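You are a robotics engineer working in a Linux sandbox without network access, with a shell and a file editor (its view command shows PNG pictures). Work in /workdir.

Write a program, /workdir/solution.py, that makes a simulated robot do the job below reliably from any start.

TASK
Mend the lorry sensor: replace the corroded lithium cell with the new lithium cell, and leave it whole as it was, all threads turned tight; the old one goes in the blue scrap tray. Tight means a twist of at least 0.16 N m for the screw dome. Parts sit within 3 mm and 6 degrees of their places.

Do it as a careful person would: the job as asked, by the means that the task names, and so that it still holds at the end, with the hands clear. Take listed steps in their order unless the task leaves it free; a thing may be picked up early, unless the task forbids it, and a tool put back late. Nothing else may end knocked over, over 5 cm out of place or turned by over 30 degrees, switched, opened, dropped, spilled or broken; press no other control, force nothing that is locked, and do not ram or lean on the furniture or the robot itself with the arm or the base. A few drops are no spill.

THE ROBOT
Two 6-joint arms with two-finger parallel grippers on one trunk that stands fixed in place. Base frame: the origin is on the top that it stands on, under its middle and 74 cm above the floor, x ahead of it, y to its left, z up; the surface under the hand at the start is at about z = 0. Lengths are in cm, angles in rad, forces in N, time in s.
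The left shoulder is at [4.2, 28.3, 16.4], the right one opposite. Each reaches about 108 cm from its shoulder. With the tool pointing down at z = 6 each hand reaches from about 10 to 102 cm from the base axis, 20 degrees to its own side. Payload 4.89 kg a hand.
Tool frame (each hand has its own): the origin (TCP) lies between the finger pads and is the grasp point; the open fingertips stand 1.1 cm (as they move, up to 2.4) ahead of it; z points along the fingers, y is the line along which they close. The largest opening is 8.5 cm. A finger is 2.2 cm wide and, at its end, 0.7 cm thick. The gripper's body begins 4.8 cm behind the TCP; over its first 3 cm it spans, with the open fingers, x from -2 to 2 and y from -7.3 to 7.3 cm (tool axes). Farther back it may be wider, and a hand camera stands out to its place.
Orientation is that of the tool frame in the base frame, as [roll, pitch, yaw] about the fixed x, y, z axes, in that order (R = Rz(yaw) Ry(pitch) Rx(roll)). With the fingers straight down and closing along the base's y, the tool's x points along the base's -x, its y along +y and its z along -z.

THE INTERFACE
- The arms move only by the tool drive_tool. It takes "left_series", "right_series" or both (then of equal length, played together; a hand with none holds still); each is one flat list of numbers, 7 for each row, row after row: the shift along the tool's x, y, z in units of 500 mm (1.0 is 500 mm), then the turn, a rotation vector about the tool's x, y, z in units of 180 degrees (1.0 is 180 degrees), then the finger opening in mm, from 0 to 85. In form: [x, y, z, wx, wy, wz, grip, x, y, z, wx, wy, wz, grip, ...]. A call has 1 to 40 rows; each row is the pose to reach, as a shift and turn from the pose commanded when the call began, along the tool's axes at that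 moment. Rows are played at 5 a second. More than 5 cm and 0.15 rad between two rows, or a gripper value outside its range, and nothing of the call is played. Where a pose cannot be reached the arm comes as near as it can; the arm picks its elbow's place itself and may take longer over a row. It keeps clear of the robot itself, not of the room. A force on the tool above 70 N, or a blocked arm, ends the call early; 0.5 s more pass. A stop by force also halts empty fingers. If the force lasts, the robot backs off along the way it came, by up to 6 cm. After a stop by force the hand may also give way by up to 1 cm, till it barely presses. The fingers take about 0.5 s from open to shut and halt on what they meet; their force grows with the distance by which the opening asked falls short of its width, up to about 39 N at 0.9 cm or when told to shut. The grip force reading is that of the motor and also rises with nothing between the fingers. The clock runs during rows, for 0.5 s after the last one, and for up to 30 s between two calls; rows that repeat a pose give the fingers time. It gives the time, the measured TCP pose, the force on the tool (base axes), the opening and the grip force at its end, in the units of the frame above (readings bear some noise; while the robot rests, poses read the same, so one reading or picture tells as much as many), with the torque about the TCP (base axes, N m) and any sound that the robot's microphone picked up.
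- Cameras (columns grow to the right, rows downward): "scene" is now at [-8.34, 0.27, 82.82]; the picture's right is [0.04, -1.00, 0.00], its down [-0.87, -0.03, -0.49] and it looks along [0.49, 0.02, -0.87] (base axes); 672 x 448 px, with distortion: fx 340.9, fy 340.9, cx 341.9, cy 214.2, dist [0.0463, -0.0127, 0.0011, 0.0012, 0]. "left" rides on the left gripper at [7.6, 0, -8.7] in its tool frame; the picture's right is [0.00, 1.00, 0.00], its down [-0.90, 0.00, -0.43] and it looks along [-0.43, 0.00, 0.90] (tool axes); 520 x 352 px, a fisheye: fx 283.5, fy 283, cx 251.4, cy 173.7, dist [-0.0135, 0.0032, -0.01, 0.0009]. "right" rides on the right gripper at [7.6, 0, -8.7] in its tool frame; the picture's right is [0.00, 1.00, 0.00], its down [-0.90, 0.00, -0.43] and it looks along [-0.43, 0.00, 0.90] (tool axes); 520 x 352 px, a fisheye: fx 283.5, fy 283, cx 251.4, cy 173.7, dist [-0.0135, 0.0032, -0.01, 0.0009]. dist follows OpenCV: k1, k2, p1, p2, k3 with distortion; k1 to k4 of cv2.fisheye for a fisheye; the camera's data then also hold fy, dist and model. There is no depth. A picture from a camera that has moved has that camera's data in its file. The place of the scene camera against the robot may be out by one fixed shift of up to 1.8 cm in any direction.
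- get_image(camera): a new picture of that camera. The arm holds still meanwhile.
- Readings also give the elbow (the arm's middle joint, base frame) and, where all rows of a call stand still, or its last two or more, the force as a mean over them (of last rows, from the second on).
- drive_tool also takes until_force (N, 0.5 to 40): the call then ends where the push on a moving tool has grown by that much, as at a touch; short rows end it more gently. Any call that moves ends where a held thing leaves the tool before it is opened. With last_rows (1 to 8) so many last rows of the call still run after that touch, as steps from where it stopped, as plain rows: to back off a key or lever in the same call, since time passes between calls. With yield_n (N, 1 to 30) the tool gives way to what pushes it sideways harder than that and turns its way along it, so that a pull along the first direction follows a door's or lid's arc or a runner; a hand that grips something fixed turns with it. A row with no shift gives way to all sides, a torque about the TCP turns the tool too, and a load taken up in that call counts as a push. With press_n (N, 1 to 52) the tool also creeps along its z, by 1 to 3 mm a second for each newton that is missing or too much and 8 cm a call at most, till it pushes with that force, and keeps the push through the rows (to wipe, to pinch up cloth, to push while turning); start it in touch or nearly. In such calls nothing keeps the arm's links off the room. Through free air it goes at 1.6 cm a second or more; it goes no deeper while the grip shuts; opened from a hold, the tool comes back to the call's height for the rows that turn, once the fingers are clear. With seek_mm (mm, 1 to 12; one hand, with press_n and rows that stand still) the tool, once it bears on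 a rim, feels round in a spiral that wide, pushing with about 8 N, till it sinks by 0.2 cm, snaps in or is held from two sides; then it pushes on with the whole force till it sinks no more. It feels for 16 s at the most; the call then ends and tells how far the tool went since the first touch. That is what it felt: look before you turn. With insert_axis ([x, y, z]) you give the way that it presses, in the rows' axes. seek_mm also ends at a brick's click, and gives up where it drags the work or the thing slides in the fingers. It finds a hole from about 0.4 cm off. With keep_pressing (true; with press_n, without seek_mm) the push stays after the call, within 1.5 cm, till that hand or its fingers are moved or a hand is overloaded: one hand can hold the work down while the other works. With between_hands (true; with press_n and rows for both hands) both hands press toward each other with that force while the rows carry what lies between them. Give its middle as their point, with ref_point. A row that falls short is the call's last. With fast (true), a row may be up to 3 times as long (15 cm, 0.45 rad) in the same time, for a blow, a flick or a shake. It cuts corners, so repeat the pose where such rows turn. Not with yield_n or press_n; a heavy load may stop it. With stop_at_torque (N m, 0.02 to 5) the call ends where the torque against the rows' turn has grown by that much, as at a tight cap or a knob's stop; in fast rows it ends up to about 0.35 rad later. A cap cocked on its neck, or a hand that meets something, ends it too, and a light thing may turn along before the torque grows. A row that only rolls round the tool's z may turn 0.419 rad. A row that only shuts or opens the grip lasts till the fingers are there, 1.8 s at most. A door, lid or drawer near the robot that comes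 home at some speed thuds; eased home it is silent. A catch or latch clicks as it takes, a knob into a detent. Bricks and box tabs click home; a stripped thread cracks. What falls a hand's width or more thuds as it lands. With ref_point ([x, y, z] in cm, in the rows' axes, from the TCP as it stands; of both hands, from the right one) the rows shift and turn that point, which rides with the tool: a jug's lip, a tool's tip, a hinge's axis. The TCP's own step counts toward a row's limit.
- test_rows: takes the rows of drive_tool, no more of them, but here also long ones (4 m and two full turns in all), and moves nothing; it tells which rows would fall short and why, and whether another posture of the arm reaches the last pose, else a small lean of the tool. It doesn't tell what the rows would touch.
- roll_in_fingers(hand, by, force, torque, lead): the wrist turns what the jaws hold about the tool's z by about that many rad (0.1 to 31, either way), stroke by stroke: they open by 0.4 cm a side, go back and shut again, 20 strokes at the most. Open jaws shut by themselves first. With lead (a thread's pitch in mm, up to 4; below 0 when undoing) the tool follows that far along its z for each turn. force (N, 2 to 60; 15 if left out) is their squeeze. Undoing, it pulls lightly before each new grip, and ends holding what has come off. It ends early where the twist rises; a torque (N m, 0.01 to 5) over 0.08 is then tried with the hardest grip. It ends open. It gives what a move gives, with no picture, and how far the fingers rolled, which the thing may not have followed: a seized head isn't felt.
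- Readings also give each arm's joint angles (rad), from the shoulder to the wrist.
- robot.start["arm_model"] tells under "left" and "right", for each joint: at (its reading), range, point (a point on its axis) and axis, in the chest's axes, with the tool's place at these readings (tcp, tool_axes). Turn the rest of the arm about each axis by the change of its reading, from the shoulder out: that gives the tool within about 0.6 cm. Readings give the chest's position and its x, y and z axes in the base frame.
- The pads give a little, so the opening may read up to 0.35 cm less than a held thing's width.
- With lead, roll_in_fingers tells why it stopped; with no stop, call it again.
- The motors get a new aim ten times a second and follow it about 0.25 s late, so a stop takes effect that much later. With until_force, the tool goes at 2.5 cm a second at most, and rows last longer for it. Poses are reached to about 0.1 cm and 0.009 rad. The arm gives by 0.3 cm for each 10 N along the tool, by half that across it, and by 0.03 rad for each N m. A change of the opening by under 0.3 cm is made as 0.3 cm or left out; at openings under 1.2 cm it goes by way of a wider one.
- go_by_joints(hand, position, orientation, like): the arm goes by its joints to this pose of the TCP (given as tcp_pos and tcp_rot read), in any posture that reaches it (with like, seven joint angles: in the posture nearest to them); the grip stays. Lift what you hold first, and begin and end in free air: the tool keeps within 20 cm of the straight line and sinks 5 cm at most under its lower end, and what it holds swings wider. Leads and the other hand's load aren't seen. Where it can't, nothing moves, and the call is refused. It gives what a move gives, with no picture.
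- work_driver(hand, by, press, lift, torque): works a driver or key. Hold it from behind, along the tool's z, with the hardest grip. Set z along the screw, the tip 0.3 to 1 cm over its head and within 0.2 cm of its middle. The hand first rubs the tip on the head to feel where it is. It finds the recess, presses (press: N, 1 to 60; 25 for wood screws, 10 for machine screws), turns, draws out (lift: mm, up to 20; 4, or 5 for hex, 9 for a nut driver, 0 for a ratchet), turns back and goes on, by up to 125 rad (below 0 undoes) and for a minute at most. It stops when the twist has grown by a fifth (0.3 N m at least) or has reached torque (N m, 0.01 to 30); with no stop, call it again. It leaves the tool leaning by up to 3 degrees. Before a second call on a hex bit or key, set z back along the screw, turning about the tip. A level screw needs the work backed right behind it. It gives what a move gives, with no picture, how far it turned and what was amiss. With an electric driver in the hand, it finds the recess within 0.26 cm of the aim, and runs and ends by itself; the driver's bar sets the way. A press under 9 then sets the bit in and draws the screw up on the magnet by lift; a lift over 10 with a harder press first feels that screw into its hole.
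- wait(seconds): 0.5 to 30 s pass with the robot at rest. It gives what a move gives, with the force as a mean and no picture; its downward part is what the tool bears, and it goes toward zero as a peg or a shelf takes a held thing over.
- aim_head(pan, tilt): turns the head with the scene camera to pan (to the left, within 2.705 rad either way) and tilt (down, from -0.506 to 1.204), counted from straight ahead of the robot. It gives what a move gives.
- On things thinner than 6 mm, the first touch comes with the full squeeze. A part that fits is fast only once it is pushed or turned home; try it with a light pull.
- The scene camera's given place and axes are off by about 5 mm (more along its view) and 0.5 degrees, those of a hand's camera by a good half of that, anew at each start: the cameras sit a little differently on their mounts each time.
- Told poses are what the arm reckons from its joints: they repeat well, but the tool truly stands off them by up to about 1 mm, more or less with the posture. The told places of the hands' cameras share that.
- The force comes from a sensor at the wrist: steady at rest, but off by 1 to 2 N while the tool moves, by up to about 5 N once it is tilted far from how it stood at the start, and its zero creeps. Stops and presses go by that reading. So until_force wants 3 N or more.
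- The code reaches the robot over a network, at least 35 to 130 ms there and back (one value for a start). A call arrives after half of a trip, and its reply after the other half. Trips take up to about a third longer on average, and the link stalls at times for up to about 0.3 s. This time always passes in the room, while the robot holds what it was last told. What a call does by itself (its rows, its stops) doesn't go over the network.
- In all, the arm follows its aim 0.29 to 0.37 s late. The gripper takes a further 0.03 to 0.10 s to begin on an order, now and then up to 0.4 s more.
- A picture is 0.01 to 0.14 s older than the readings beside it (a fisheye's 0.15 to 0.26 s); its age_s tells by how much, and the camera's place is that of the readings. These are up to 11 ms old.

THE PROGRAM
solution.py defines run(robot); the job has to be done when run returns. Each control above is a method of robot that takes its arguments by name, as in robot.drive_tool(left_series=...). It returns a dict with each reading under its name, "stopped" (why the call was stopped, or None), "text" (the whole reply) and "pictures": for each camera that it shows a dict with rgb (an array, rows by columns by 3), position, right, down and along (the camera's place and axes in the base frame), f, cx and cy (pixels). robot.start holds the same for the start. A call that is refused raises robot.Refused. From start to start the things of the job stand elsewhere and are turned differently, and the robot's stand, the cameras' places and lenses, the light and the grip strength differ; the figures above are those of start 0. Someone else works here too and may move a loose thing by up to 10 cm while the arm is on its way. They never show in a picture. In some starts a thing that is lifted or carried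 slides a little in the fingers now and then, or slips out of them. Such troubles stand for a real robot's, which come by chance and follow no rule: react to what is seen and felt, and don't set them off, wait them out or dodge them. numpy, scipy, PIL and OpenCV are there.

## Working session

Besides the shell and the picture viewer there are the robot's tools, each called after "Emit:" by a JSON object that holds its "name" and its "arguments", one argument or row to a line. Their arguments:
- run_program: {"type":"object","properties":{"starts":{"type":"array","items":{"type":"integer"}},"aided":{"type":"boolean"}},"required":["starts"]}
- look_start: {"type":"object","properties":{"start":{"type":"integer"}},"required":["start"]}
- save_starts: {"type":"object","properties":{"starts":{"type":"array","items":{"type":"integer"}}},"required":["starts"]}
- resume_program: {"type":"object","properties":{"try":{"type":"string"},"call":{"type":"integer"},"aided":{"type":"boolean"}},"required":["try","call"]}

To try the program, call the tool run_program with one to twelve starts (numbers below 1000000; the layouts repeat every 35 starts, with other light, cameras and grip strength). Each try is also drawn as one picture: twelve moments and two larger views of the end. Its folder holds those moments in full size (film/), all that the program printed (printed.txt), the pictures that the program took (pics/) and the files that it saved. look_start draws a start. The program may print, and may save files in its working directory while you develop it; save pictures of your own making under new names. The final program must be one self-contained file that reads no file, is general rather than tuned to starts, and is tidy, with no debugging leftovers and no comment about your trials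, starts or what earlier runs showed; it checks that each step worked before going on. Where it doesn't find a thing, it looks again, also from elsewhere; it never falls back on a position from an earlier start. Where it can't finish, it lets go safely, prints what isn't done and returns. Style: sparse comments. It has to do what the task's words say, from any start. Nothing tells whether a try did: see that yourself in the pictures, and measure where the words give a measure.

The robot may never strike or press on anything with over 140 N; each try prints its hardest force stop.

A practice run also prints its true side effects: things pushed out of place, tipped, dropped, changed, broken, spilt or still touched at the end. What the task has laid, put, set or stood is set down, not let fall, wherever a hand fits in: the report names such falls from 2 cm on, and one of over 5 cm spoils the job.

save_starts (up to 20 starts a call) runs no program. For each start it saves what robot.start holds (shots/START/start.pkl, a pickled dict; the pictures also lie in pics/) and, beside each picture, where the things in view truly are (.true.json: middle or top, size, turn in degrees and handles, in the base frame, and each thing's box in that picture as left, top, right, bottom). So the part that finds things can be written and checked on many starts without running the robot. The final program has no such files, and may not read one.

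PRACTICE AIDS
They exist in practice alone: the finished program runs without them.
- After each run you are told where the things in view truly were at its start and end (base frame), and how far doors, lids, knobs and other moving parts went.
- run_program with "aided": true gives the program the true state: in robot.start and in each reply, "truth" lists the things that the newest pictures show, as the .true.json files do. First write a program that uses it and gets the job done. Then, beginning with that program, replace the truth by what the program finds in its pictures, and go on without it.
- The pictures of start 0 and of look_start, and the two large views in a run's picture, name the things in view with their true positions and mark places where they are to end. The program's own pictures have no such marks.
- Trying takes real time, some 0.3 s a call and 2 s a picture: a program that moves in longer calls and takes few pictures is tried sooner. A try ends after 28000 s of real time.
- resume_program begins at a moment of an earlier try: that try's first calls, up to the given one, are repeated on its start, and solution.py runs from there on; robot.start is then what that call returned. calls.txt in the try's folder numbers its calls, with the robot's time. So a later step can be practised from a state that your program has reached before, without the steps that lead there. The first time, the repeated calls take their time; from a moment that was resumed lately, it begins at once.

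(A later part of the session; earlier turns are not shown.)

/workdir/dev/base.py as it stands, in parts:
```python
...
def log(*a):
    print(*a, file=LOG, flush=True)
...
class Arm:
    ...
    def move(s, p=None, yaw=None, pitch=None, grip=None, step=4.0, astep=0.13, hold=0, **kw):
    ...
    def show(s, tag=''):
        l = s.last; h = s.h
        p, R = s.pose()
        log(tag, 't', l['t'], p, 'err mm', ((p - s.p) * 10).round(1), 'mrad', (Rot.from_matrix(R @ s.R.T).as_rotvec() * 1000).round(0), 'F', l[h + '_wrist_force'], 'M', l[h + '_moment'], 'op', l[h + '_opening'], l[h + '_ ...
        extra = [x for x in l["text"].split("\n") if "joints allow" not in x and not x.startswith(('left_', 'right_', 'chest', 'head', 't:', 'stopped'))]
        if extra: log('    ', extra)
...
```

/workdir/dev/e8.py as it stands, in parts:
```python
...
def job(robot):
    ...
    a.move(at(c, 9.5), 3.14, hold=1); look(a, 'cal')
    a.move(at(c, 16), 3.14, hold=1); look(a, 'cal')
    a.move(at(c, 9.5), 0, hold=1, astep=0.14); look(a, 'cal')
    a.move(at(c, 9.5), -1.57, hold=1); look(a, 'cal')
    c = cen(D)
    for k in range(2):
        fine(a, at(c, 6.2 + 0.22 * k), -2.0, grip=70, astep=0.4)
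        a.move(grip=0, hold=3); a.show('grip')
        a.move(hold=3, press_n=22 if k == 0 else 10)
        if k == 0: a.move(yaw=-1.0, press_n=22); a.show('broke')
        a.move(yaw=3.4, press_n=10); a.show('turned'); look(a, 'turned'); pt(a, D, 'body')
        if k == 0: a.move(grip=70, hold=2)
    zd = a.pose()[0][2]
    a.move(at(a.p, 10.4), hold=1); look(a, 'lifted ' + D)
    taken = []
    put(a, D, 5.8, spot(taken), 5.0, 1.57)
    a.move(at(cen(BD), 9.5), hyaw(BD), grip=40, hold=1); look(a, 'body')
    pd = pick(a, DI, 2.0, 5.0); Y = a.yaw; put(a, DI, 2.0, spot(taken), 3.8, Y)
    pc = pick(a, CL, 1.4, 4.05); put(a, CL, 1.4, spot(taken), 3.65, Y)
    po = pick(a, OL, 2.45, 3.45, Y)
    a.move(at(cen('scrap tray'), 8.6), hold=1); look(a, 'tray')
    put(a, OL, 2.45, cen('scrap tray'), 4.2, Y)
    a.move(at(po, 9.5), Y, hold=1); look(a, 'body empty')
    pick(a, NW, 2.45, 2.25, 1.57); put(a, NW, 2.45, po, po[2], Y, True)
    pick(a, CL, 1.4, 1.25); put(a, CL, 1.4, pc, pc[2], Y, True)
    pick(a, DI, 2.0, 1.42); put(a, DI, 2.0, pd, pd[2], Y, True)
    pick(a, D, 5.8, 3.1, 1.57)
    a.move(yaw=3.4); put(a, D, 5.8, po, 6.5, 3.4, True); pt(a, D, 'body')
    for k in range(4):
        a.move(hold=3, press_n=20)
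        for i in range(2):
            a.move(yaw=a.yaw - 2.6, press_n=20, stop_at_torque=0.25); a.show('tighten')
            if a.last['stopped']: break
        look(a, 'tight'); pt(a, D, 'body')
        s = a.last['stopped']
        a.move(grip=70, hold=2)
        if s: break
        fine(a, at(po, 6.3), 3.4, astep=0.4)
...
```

```bash
cd /workdir; D=$(ls -d runs/* | tail -1); cat $D/log.txt | sed 's/err mm[^m]*//; s/the force on the tool changed.*/force/; s/ op .*//' | cut -c1-150
```

```text
 t 304.2 [26.85 -1.26  6.11] mrad [0. 0. 0.] F [1.0, -0.5, 0.4] M [0.05, -0.03, -0.02]
-0.8345873197788678
press t 305.8 [26.87 -1.26  6.01] mrad [0. 0. 0.] F [-4.0, -5.8, 27.3] M [-0.14, 0.17, -0.04]
undo t 307.7 [26.88 -1.24  5.67] mrad [0. 0. 0.] F [-4.1, -6.8, 28.4] M [-0.03, 0.13, -0.06]
   T body [26.8, -1.2, 3.2] y-100.0 t0; dome [26.8, -1.2, 4.4] y11.0 t0
static t 309.2 [26.91 -1.24  5.23] mrad [ 2. -0.  2.] F [-1.7, -3.6, 26.4] M [0.1, 0.17, 0.02]
-0.26 t 310.5 [26.92 -1.23  5.23] mrad [ 2. -0.  9.] F [-1.6, -2.5, 26.4] M [-0.23, 0.16, 0.04]
-0.30 t 311.7 [26.92 -1.23  5.23] mrad [ 1. -2.  4.] F [-1.8, -2.8, 26.0] M [-0.14, 0.17, 0.07]
-0.34 t 312.9 [26.93 -1.22  5.23] mrad [ 1. -2.  9.] F [-1.9, -2.6, 26.4] M [-0.17, 0.17, 0.08]
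-0.38 t 314.2 [26.93 -1.21  5.22] mrad [ 1. -2.  5.] F [-1.7, -2.6, 25.9] M [-0.18, 0.18, 0.1]
-0.42 t 315.4 [26.94 -1.2   5.22] mrad [-0. -4. 12.] F [-1.6, -2.8, 26.4] M [-0.15, 0.2, 0.14]
-0.46 t 316.7 [26.94 -1.19  5.22] mrad [-0. -4. 12.] F [-1.5, -2.6, 26.0] M [-0.2, 0.21, 0.15]
-0.50 t 317.9 [26.95 -1.19  5.22] mrad [-0. -4. 12.] F [-1.7, -2.7, 26.4] M [-0.18, 0.19, 0.19]
-0.54 t 319.1 [26.99 -1.16  5.24] mrad [-1. -4. 12.] F [-1.7, -2.9, 26.3] M [-0.15, 0.17, 0.19]
   T body [26.9, -1.1, 3.2] y-101.0 t0; dome [26.9, -1.1, 4.4] y-7.0 t0
-0.58 t 320.6 [27.   -1.15  5.23] mrad [ 1. -5. 13.] F [-1.9, -2.4, 26.3] M [-0.17, 0.18, 0.22]
-0.62 t 321.8 [27.   -1.14  5.23] mrad [ 1. -5. 18.] F [-1.7, -2.7, 26.4] M [-0.17, 0.17, 0.23]
-0.66 t 323.0 [27.   -1.13  5.23] mrad [ 1. -5. 11.] F [-1.8, -2.8, 26.0] M [-0.14, 0.18, 0.27]
-0.70 t 324.3 [27.   -1.13  5.22] mrad [ 1. -7. 17.] F [0.8, -2.2, 25.3] M [-0.21, 0.14, 0.27]
-0.74 t 325.5 [27.   -1.12  5.21] mrad [-1. -6. 15.] F [0.8, 0.3, 24.9] M [-0.02, 0.14, 0.32]
-0.78 t 326.8 [27.01 -1.13  5.21] mrad [ 3. -3. 20.] F [-1.6, 0.5, 26.0] M [-0.17, 0.07, 0.32]
-0.82 t 328.0 [27.   -1.12  5.19] mrad [ 3. -6. 13.] F [1.2, -2.4, 25.1] M [-0.1, 0.15, 0.27]
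-0.86 t 329.2 [26.98 -1.12  5.14] mrad [ 2. -6. 19.] F [1.7, 1.2, 22.4] M [-0.1, 0.18, 0.38]
   T body [26.9, -1.1, 3.2] y-102.0 t0; dome [26.9, -1.1, 4.4] y-24.0 t0
-0.90 t 330.6 [26.96 -1.14  5.05] mrad [ 1. -4. 19.] F [-1.2, 1.5, 20.4] M [-0.09, 0.01, 0.39]
-0.94 t 331.9 [26.92 -1.09  5.01] mrad [  4. -10.  26.] F [-0.6, 1.6, 19.7] M [-0.02, 0.05, 0.58]
-0.98 t 333.1 [26.94 -1.07  4.95] mrad [ 2. -6. 26.] F [-1.4, 2.7, 19.6] M [-0.16, -0.06, 0.52]
-1.02 t 334.3 [26.99 -1.12  4.96] mrad [ 0. -4. 33.] F [1.4, 1.1, 17.4] M [-0.14, -0.01, 0.78]
-1.06 t 335.6 [26.98 -1.17  4.95] mrad [ 0. -9. 33.] F [2.9, 1.3, 17.0] M [-0.2, 0.11, 0.73]
-1.10 t 336.8 [26.96 -1.16  4.94] mrad [-1. -5. 34.] F [2.0, -0.3, 17.2] M [-0.19, -0.04, 0.79]
-1.14 t 338.0 [26.98 -1.16  4.93] mrad [-3. -5. 32.] F [2.6, -0.8, 17.9] M [-0.15, -0.04, 0.86]
-1.18 t 339.2 [26.95 -1.15  4.93] mrad [-5. -6. 34.] F [1.6, -0.5, 17.7] M [-0.15, -0.08, 0.82]
   T body [27.0, -1.2, 3.2] y-111.0 t0; dome [27.0, -1.2, 4.4] y-34.0 t0
-1.22 t 340.6 [26.98 -1.16  4.92] mrad [-9. -7. 35.] F [1.2, -1.1, 18.3] M [-0.23, 0.13, 0.79]
-1.26 t 341.8 [26.96 -1.17  4.91] mrad [-4. -5. 30.] F [2.6, -0.9, 17.8] M [-0.15, 0.17, 0.81]
-1.30 t 343.0 [26.99 -1.17  4.9 ] mrad [-6. -5. 32.] F [0.3, -1.1, 18.7] M [-0.22, 0.06, 0.84]
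-1.34 t 344.4 [26.96 -1.18  4.9 ] mrad [-8. -6. 33.] F [1.9, -1.3, 18.2] M [-0.12, 0.12, 0.8]
-1.38 t 345.6 [26.98 -1.2   4.9 ] mrad [-6. -5. 35.] F [1.0, -1.5, 18.0] M [-0.15, 0.13, 0.82]
-1.42 t 346.9 [27.01 -1.23  4.88] mrad [-7. -5. 31.] F [3.6, -1.2, 18.4] M [-0.38, 0.11, 0.75]
-1.46 t 348.1 [26.98 -1.22  4.87] mrad [-6. -6. 35.] F [2.6, -3.1, 18.3] M [-0.34, 0.16, 0.84]
-1.50 t 349.3 [26.96 -1.24  4.87] mrad [-6. -6. 31.] F [2.3, -4.3, 18.6] M [-0.12, 0.18, 0.75]
   T body [26.9, -1.3, 3.2] y-128.0 t0; dome [26.9, -1.3, 4.4] y-51.0 t0
```

```bash
cd /workdir; python3 - <<'EOF'
s=open('dev/e8.py').read()
s=s.replace("press_n=22","press_n=16").replace("22 if k","16 if k").replace("press_n=20","press_n=14")
s=s.replace("""        a.move(grip=70, hold=2)
        if s: break""","""        if s:
            a.move(hold=3, press_n=15); a.move(a.p - [0, 0, 0.4], hold=1)
            for i in range(12):
                a.move(yaw=a.yaw - 0.04, hold=1); a.show('snug')
                if a.last['right_moment'][2] > 0.42: break
        a.move(grip=70, hold=2)
        if s: break""")
open('dev/e8.py','w').write(s)
EOF
cat dev/base.py dev/e8.py > solution.py
```

```text
(no output)
```

Emit:
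{"name": "run_program", "arguments": {
  "starts": [1,2,3,4,5,6,7,8],
  "aided": true
}}

```text
start 1: the program ran to its end; ended at 310 s after 270 calls; force stops 0; side effects: none; picture: runs/014_start1/film.png
truly, at the start (base frame, cm): lorry sensor body middle [38.8, 8.1, 3.2], turned -129.0 degrees; new lithium cell middle [36.9, -4.1, 2.3], turned -89.0 degrees; screw dome middle [38.8, 8.1, 4.4], turned -129.0 degrees; blue scrap tray top [29.1, -15.2, 1.5], turned -89.0 degrees; lorry sensor leaflet middle [59.8, 9.0, 13.3], turned -90.0 degrees; scrap tray middle [29.1, -15.2, 2.3], turned -89.0 degrees; green parts board middle [30.7, 10.8, 1.0], turned -89.0 degrees
truly, at the end (base frame, cm): lorry sensor body middle [39.0, 8.2, 3.2], turned -130.0 degrees; new lithium cell middle [39.0, 8.3, 3.5], turned -129.0 degrees; screw dome middle [39.0, 8.2, 4.4], turned -52.0 degrees; corroded lithium cell middle [29.1, -15.3, 1.9], turned -129.0 degrees; blue scrap tray top [29.1, -15.2, 1.5], turned -89.0 degrees; green parts board middle [30.7, 10.8, 1.0], turned -89.0 degrees; lorry sensor leaflet middle [59.8, 9.0, 13.3], turned -90.0 degrees; scrap tray middle [29.1, -15.2, 2.3], turned -89.0 degrees

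start 2: the program ran to its end; ended at 315 s after 261 calls; force stops 0; side effects: none; picture: runs/014_start2/film.png
truly, at the start (base frame, cm): lorry sensor body middle [37.2, 7.7, 3.2], turned -47.0 degrees; new lithium cell middle [39.0, -6.0, 2.3], turned -90.0 degrees; screw dome middle [37.2, 7.7, 4.4], turned -47.0 degrees; blue scrap tray top [29.3, -5.7, 1.5], turned -99.0 degrees; lorry sensor leaflet middle [59.8, 9.0, 13.3], turned -90.0 degrees; green parts board middle [33.0, 9.0, 1.0], turned -90.0 degrees; scrap tray middle [29.3, -5.7, 2.3], turned -99.0 degrees
truly, at the end (base frame, cm): lorry sensor body middle [37.3, 7.8, 3.2], turned -44.0 degrees; new lithium cell middle [37.3, 7.8, 3.5], turned -45.0 degrees; screw dome middle [37.3, 7.8, 4.4], turned 33.0 degrees; corroded lithium cell middle [29.4, -5.7, 1.9], turned -47.0 degrees; blue scrap tray top [29.3, -5.7, 1.5], turned -99.0 degrees; green parts board middle [33.0, 9.0, 1.0], turned -90.0 degrees; scrap tray middle [29.3, -5.7, 2.3], turned -99.0 degrees; lorry sensor leaflet middle [59.8, 9.0, 13.3], turned -90.0 degrees

start 3: the program ran to its end; ended at 332 s after 267 calls; force stops 0; side effects: none; picture: runs/014_start3/film.png
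truly, at the start (base frame, cm): lorry sensor body middle [30.5, 3.2, 3.2], turned -105.0 degrees; new lithium cell middle [39.0, -16.0, 2.3], turned -90.0 degrees; screw dome middle [30.5, 3.2, 4.4], turned -105.0 degrees; blue scrap tray top [31.0, -27.0, 1.5], turned -90.0 degrees; lorry sensor leaflet middle [59.8, -1.0, 13.3], turned -90.0 degrees; scrap tray middle [31.0, -27.0, 2.3], turned -90.0 degrees
truly, at the end (base frame, cm): lorry sensor body middle [30.4, 3.3, 3.2], turned -101.0 degrees; new lithium cell middle [30.4, 3.3, 3.5], turned -101.0 degrees; screw dome middle [30.4, 3.3, 4.4], turned -25.0 degrees; corroded lithium cell middle [31.0, -26.9, 1.9], turned -103.0 degrees; blue scrap tray top [31.0, -27.0, 1.5], turned -90.0 degrees; green parts board middle [33.0, -1.0, 1.0], turned -90.0 degrees; lorry sensor leaflet middle [59.8, -1.0, 13.3], turned -90.0 degrees; scrap tray middle [31.0, -27.0, 2.3], turned -90.0 degrees

start 4: the program ran to its end; ended at 296 s after 268 calls; force stops 0; side effects: none; picture: runs/014_start4/film.png
truly, at the start (base frame, cm): lorry sensor body middle [37.7, 13.2, 3.2], turned -103.0 degrees; new lithium cell middle [39.0, -6.0, 2.3], turned -90.0 degrees; screw dome middle [37.7, 13.2, 4.4], turned -103.0 degrees; blue scrap tray top [29.2, -1.2, 1.5], turned 151.0 degrees; lorry sensor leaflet middle [60.0, 8.5, 13.3], turned -90.0 degrees; green parts board middle [33.0, 9.0, 1.0], turned -90.0 degrees; scrap tray middle [29.2, -1.2, 2.3], turned 151.0 degrees
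truly, at the end (base frame, cm): lorry sensor body middle [37.8, 13.1, 3.2], turned -100.0 degrees; new lithium cell middle [37.8, 13.1, 3.5], turned -99.0 degrees; screw dome middle [37.8, 13.1, 4.4], turned -18.0 degrees; corroded lithium cell middle [29.2, -1.1, 1.9], turned -102.0 degrees; blue scrap tray top [29.2, -1.2, 1.5], turned 151.0 degrees; green parts board middle [33.0, 9.0, 1.0], turned -90.0 degrees; scrap tray middle [29.2, -1.2, 2.3], turned 151.0 degrees; lorry sensor leaflet middle [60.0, 8.5, 13.3], turned -90.0 degrees

start 5: the program ran to its end; ended at 284 s after 260 calls; force stops 0; side effects: none; picture: runs/014_start5/film.png
truly, at the start (base frame, cm): lorry sensor body middle [36.7, 6.8, 3.2], turned -134.0 degrees; new lithium cell middle [39.0, -11.0, 2.3], turned -90.0 degrees; screw dome middle [36.7, 6.8, 4.4], turned -134.0 degrees; blue scrap tray top [31.0, -22.0, 1.5], turned -90.0 degrees; lorry sensor leaflet middle [59.8, 4.0, 13.3], turned -90.0 degrees; scrap tray middle [31.0, -22.0, 2.3], turned -90.0 degrees; green parts board middle [33.0, 4.0, 1.0], turned -90.0 degrees
truly, at the end (base frame, cm): lorry sensor body middle [36.8, 6.9, 3.2], turned -133.0 degrees; new lithium cell middle [36.8, 6.8, 3.5], turned -133.0 degrees; screw dome middle [36.8, 6.9, 4.4], turned -67.0 degrees; corroded lithium cell middle [30.9, -21.9, 1.9], turned -134.0 degrees; blue scrap tray top [31.0, -22.0, 1.5], turned -90.0 degrees; green parts board middle [33.0, 4.0, 1.0], turned -90.0 degrees; lorry sensor leaflet middle [59.8, 4.0, 13.3], turned -90.0 degrees; scrap tray middle [31.0, -22.0, 2.3], turned -90.0 degrees

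start 6: the program ran to its end; ended at 301 s after 265 calls; force stops 0; side effects: none; picture: runs/014_start6/film.png
truly, at the start (base frame, cm): lorry sensor body middle [25.6, 9.0, 3.2], turned -71.0 degrees; new lithium cell middle [37.7, -6.9, 2.3], turned -89.0 degrees; screw dome middle [25.6, 9.0, 4.4], turned -71.0 degrees; blue scrap tray top [29.9, -18.1, 1.5], turned -89.0 degrees; lorry sensor leaflet middle [59.8, 9.0, 13.3], turned -90.0 degrees; scrap tray middle [29.9, -18.1, 2.3], turned -89.0 degrees; green parts board middle [31.5, 8.0, 1.0], turned -89.0 degrees
truly, at the end (base frame, cm): lorry sensor body middle [25.6, 9.1, 3.2], turned -69.0 degrees; new lithium cell middle [25.6, 9.2, 3.5], turned -69.0 degrees; screw dome middle [25.6, 9.1, 4.4], turned 8.0 degrees; corroded lithium cell middle [30.0, -18.1, 1.9], turned -70.0 degrees; blue scrap tray top [30.0, -18.1, 1.5], turned -89.0 degrees; green parts board middle [31.5, 8.0, 1.0], turned -89.0 degrees; scrap tray middle [30.0, -18.1, 2.3], turned -89.0 degrees; lorry sensor leaflet middle [59.8, 9.0, 13.3], turned -90.0 degrees

start 7: the program ran to its end; ended at 279 s after 258 calls; force stops 0; side effects: none; picture: runs/014_start7/film.png
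truly, at the start (base frame, cm): lorry sensor body middle [26.4, 1.7, 3.2], turned -91.0 degrees; new lithium cell middle [37.0, -3.6, 2.3], turned -89.0 degrees; screw dome middle [26.4, 1.7, 4.4], turned -91.0 degrees; blue scrap tray top [29.2, -14.7, 1.5], turned -89.0 degrees; lorry sensor leaflet middle [59.5, 16.1, 13.3], turned -89.0 degrees; scrap tray middle [29.2, -14.7, 2.3], turned -89.0 degrees; green parts board middle [30.8, 11.3, 1.0], turned -89.0 degrees
truly, at the end (base frame, cm): lorry sensor body middle [26.5, 1.9, 3.2], turned -89.0 degrees; new lithium cell middle [26.5, 1.9, 3.5], turned -88.0 degrees; cell clamp middle [39.5, 11.2, 1.5], turned -40.0 degrees; screw dome middle [26.5, 1.9, 4.4], turned -11.0 degrees; corroded lithium cell middle [29.3, -14.7, 1.9], turned -90.0 degrees; blue scrap tray top [29.2, -14.7, 1.5], turned -89.0 degrees; green parts board middle [30.8, 11.3, 1.0], turned -89.0 degrees; scrap tray middle [29.2, -14.7, 2.3], turned -89.0 degrees; lorry sensor leaflet middle [59.5, 16.1, 13.3], turned -89.0 degrees

start 8: the program ran to its end; ended at 297 s after 266 calls; force stops 0; side effects: none; picture: runs/014_start8/film.png
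truly, at the start (base frame, cm): lorry sensor body middle [40.1, 11.3, 3.2], turned -90.0 degrees; new lithium cell middle [37.0, -4.1, 2.3], turned -90.0 degrees; screw dome middle [40.1, 11.3, 4.4], turned -90.0 degrees; blue scrap tray top [29.1, -15.1, 1.5], turned -90.0 degrees; lorry sensor leaflet middle [59.8, 9.0, 13.3], turned -90.0 degrees; green parts board middle [30.9, 10.9, 1.0], turned -90.0 degrees; scrap tray middle [29.1, -15.1, 2.3], turned -90.0 degrees
truly, at the end (base frame, cm): lorry sensor body middle [40.2, 11.3, 3.2], turned -86.0 degrees; new lithium cell middle [40.2, 11.3, 3.5], turned -86.0 degrees; screw dome middle [40.2, 11.3, 4.4], turned -10.0 degrees; corroded lithium cell middle [29.1, -15.2, 1.9], turned -88.0 degrees; blue scrap tray top [29.1, -15.1, 1.5], turned -90.0 degrees; green parts board middle [30.9, 10.9, 1.0], turned -90.0 degrees; lorry sensor leaflet middle [59.8, 9.0, 13.3], turned -90.0 degrees; scrap tray middle [29.1, -15.1, 2.3], turned -90.0 degrees
```

```bash
cd /workdir; for D in $(ls -d runs/* | tail -8); do echo $D; grep -h "MOVED\|^     \[" $D/log.txt | cut -c1-200; grep "^down" $D/log.txt | awk '{for(i=1;i<=NF;i++) if($i=="want") printf "%s:%s/", $2, $(i+1); match($0,/[0-9.]+ *\] err/); printf "%s  ", substr($0,RSTART,RLENGTH-5)}'; echo; grep snug $D/log.txt | sed 's/.*M \[[^,]*,[^,]*, \([^]]*\)\].*/\1/' | xargs; done
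```

```text
runs/014_start1
screw:5.00/5.12  round:3.80/3.87  cell:3.65/3.59  corroded:4.20/4.22  new:5.80/5.95  cell:6.35/6.3   round:7.40/7.75  screw:6.50/6.47  
0.34 0.35 0.38 0.29 0.32 0.39 0.44
runs/014_start2
screw:5.00/5.05  round:3.80/3.78  cell:3.65/3.66  corroded:4.20/4.21  new:5.81/5.83  cell:6.43/7.7   round:7.38/7.33  screw:6.50/6.53  
0.64
runs/014_start3
screw:5.00/5.08  round:3.80/3.8   cell:3.65/3.65  corroded:4.20/4.17  new:5.79/5.78  cell:6.44/6.4   round:7.36/7.33  screw:6.50/6.49  
0.29 0.3 0.48
runs/014_start4
screw:5.00/4.89  round:3.80/3.83  cell:3.65/3.67  corroded:4.20/4.2   new:5.80/5.74  cell:6.45/6.42  round:7.39/7.39  screw:6.50/6.78  
0.28 0.45
runs/014_start5
screw:5.00/5.06  round:3.80/3.84  cell:3.65/3.61  corroded:4.20/4.24  new:5.88/5.82  cell:6.38/6.41  round:7.38/7.3   screw:6.50/6.5   
0.27 0.3 0.56
runs/014_start6
screw:5.00/5.08  round:3.80/3.85  cell:3.65/3.68  corroded:4.20/4.22  new:5.84/5.82  cell:6.45/6.45  round:7.38/7.29  screw:6.50/6.54  
0.28 0.34 0.92
runs/014_start7
screw:5.00/5.05  round:3.80/3.82  cell:3.65/3.68  corroded:4.20/4.18  new:5.80/5.8   cell:6.47/6.22  round:7.39/7.02  screw:6.50/6.53  
0.26 0.27 0.61
runs/014_start8
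screw:5.00/5.01  round:3.80/3.81  cell:3.65/3.66  corroded:4.20/4.18  new:5.81/5.85  cell:6.46/6.41  round:7.36/7.3   screw:6.50/6.52  
0.3 0.32 0.5
```

```bash
cd /workdir; grep -A9 "grip cell clamp" runs/014_start7/log.txt | sed 's/err mm.*mrad[^F]*//; s/the force on the tool changed.*/force/; s/ F .* op/ op/' | cut -c1-150 | tail -12; cat > dev/ds.py <<'EOF'
import pickle,glob,numpy as np,cv2
def load(d): return pickle.load(open(f'/workdir/runs/{d}/data.pkl','rb'))
def sheet(items,out='/tmp/m.png',crop=(130,100,390,320),sc=1.5,cols=5):
    ims=[]
    for t,im in items:
        im=np.ascontiguousarray(im[crop[1]:crop[3],crop[0]:crop[2],::-1]) if crop else np.ascontiguousarray(im[...,::-1])
        im=cv2.resize(im,None,fx=sc,fy=sc,interpolation=cv2.INTER_CUBIC)
        cv2.putText(im,t,(3,14),0,0.5,(0,255,255),1); ims.append(im)
    while len(ims)%cols: ims.append(np.zeros_like(ims[0]))
    cv2.imwrite(out,np.vstack([np.hstack(ims[i:i+cols]) for i in range(0,len(ims),cols)]))
EOF
python3 - <<'EOF'
import sys; sys.path.insert(0,'dev')
from ds import *
np.set_printoptions(precision=2,suppress=True)
for s in range(1,9):
    D=load(f'014_start{s}'); out=[]
    ref=None
    for d in D:
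        w,_,n=d['tag'].partition(' ')
        if w in('grip','lifted','carried','above') and n in d['truth']:
            p,R=d['pose']; t=d['truth'][n]; v=R.T@(np.array(t['centre'])-p)
            if w=='grip' or ref is None or ref[0]!=n: ref=(n,v)
            elif np.linalg.norm(v-ref[1])>0.17 or t['tilt']>1: out.append((d['tag'],ref[1].round(2).tolist(),v.round(2).tolist(),t['tilt']))
    print(s,out)
it=[]
for s in range(1,9):
    D=load(f'014_start{s}')
    for tag,k in (('cal',1),('hover round radio board',0),('above cell clamp',0),('near new lithium cell',0),('hover cell clamp',-1)):
        d=[d for d in D if d['tag']==tag][k]; it.append((f'{s} {tag}',d['pic']['rgb']))
sheet(it,crop=(110,40,400,290),sc=1.1)
EOF
```

```text
   T cor [26.4, 1.8, 3.5] y-90.0 t0
--
grip cell clamp t 171.7 [31.99 12.38  3.62] op 0.0 34.3 
   T clamp [39.5, 11.2, 1.5] y-40.0 t0
lifted t 174.1 [32.   12.34  8.61] op 0.0 33.9 
   T clamp [39.5, 11.2, 1.5] y-40.0 t0
carried t 175.8 [26.35  1.72  8.6 ] op 0.0 34.5 
   T clamp [39.5, 11.2, 1.5] y-40.0 t0
down cell clamp want 6.47 t 184.6 [26.37  1.74  6.22] op 0.0 34.5 stopped in row 18 (right hand): force
   T body [26.4, 1.8, 3.2] y-90.0 t0; clamp [39.5, 11.2, 1.5] y-40.0 t0
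grip round radio board t 194.8 [21.   12.31  3.78] op 2.0 42.5 
   T board [21.0, 12.3, 1.6] y-90.0 t0
1 []
2 []
3 []
4 [('carried screw dome', [0.06, -0.03, 1.93], [0.12, 0.06, 1.78], 0)]
5 []
6 []
7 [('lifted cell clamp', [1.16, -7.52, 2.09], [1.13, -7.54, 7.07], 0), ('carried cell clamp', [1.16, -7.52, 2.09], [-9.51, -13.15, 7.06], 0), ('above cell clamp', [1.16, -7.52, 2.09], [-9.49, -13.08, 6.57], 0)]
8 [('lifted new lithium cell', [-0.03, -0.02, 2.29], [0.0, -0.02, 2.27], 2)]
```

View /tmp/m.png

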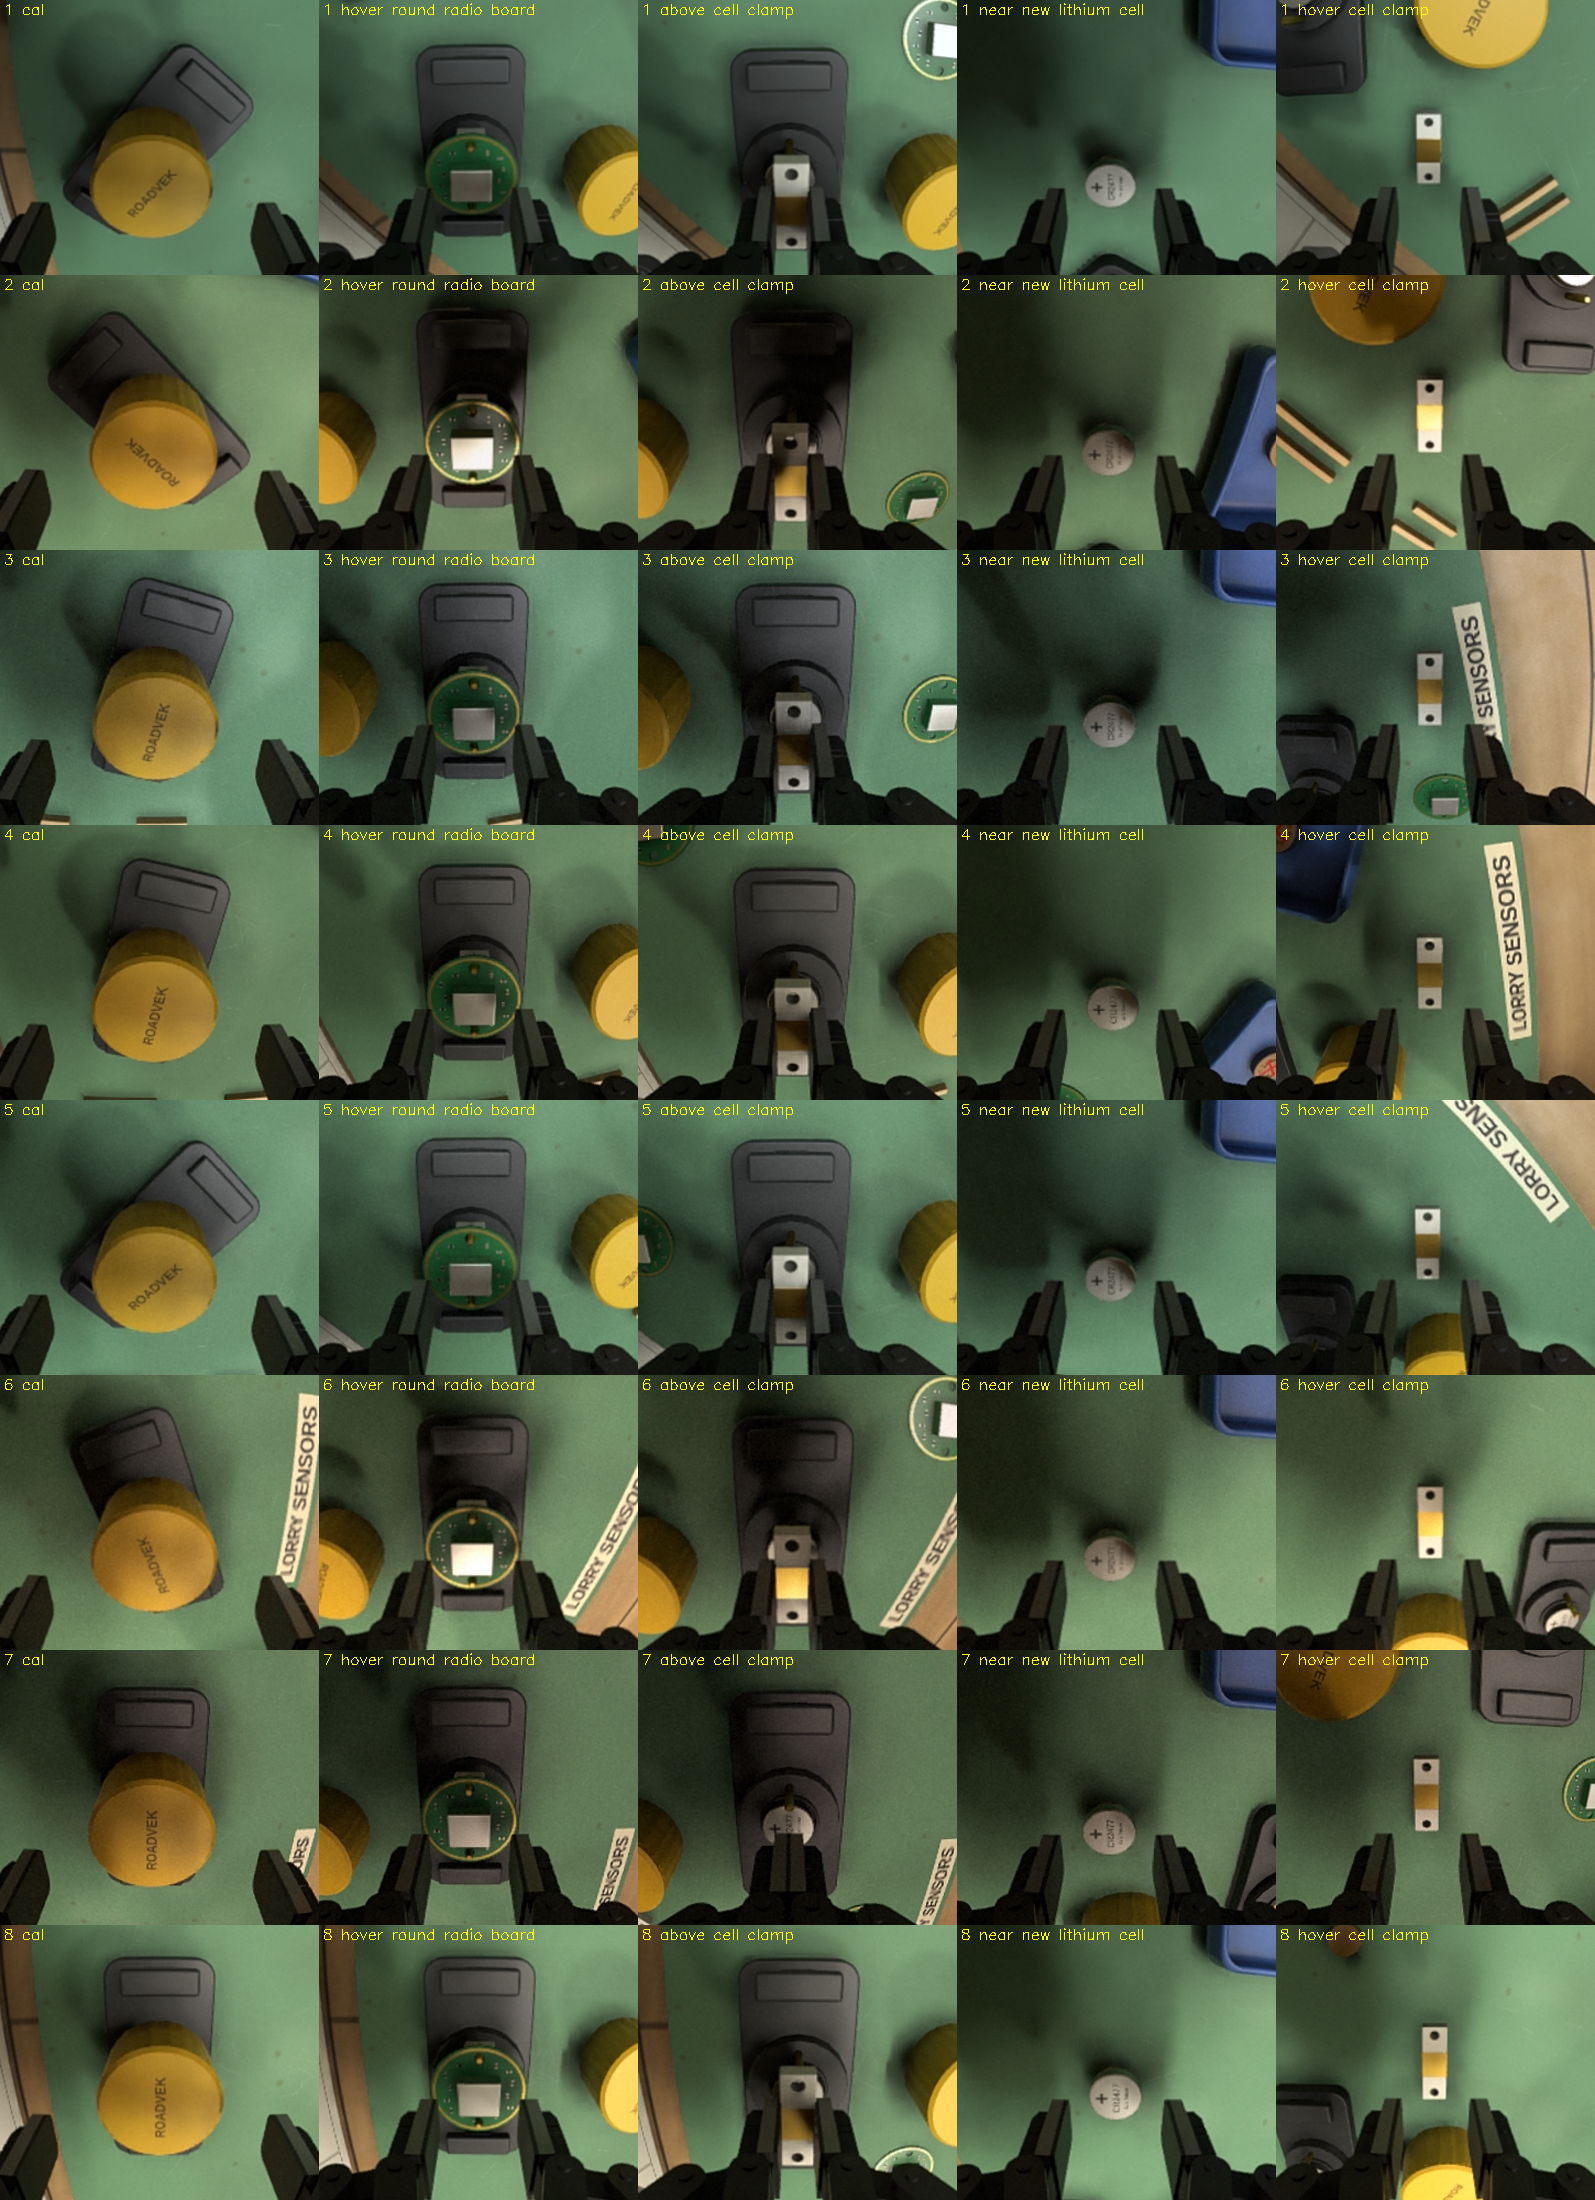

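```bash
cd /workdir; cat > dev/v0.py <<'EOF'
import sys; sys.path.insert(0,'/workdir/dev')
from ds import *
import matplotlib
EOF
python3 -c "import matplotlib; print(matplotlib.__version__)"; python3 - <<'EOF'
import sys; sys.path.insert(0,'/workdir/dev')
from ds import *
np.set_printoptions(precision=2,suppress=True,linewidth=200)
def proj(p,P):
    R=np.array([p['right'],p['down'],p['along']]); q=(np.atleast_2d(P)-p['position'])@R.T
    r=np.hypot(q[:,0],q[:,1]); t=np.arctan2(r,q[:,2]); k=p['dist']; t2=t*t
    d=t*(1+t2*(k[0]+t2*(k[1]+t2*(k[2]+t2*k[3]))))/r
    return np.c_[p['cx']+p['f']*q[:,0]*d,p['cy']+p['fy']*q[:,1]*d]
def lc(rgb):
    l=np.log(rgb+6.0); return np.stack([l[...,1]-(l[...,0]+l[...,2])/2,l[...,0]-l[...,2],l.mean(-1)],-1)
S={'dome top':('screw dome',(0,1.5,2.05)),'body':('lorry sensor body',(5,0,-0.6)),'body2':('lorry sensor body',(-5,0,-0.6)),'new':('new lithium cell',(0,0,0.39)),'old':('corroded lithium cell',(0.6,0,0.39)),'gold':('cell clamp',(0,0,0.4)),'white':('cell clamp',(1.1,0,0.4)),'can':('round radio board',(0,0,0.5)),'pcb':('round radio board',(0,1.6,-0.35)),'tray':('scrap tray',(2.5,1,-0.8))}
out={k:[] for k in S}; B=[]
for s in range(1,9):
    for d in load(f'014_start{s}'):
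        if not d['tag'].startswith(('hover','near','left2','cal','over','tray')): continue
        im=cv2.blur(d['pic']['rgb'].astype(np.float32),(3,3)); L=lc(im)
        m=(L[...,0]>0.15)&(np.abs(L[...,1])<0.5)&(L[...,2]>3.6); b=np.median(L[m],0); B.append(b)
        for k,(n,o) in S.items():
            if n in d['truth'] and (k=='tray' or n in d['tag'] or d['tag'] in('cal','over')):
                t=d['truth'][n]; y=np.radians(t['yaw']); P=np.array(t['centre'])+[o[0]*np.cos(y)-o[1]*np.sin(y),o[0]*np.sin(y)+o[1]*np.cos(y),o[2]]
                u=proj(d['pic'],P)[0].round().astype(int)
                if 30<u[0]<490 and 5<u[1]<215: out[k].append(L[u[1],u[0]]-b)
print('board',np.percentile(B,[0,5,50,95,100],axis=0).T.tolist().__repr__()[:0]); print(np.percentile(B,[0,5,50,95,100],axis=0).T.ravel())
for k,v in out.items():
    if v: print(k.ljust(9),len(v),np.percentile(v,[2,50,98],axis=0).T.ravel())
EOF
```

```text
board 
[ 0.26  0.26  0.28  0.29  0.29 -0.08 -0.07  0.06  0.13  0.13  4.24  4.43  4.65  4.89  5.01]
dome top  54 [-0.05  0.07  0.3   0.78  1.18  1.72 -0.88  0.02  0.34]
body      45 [-0.29 -0.27 -0.23  0.02  0.04  0.37 -1.89 -0.59 -0.06]
body2     45 [-0.29 -0.27 -0.25  0.02  0.04  0.14 -0.81 -0.37  0.04]
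new       55 [-0.26 -0.25 -0.21  0.05  0.15  0.32 -0.67 -0.    0.7 ]
old       24 [-0.31 -0.23  0.02  0.38  0.58  0.96 -0.77 -0.29  0.33]
gold      47 [-0.09  0.03  0.08  0.26  1.07  1.29 -0.85 -0.28  0.76]
white     47 [-0.26 -0.23 -0.01  0.11  0.19  0.68 -0.41  0.35  0.78]
can       48 [-0.28 -0.24 -0.22 -0.11  0.16  0.27 -0.31  0.22  1.02]
pcb       48 [-0.09  0.19  0.52 -0.3  -0.05  0.08 -1.61 -0.91 -0.09]
tray      50 [-0.37 -0.35 -0.32 -0.87 -0.69 -0.42 -1.61 -0.1   0.23]Traceback (most recent call last):
  File "<string>", line 1, in <module>
    import matplotlib; print(matplotlib.__version__)
    ^^^^^^^^^^^^^^^^^
ModuleNotFoundError: No module named 'matplotlib'
```

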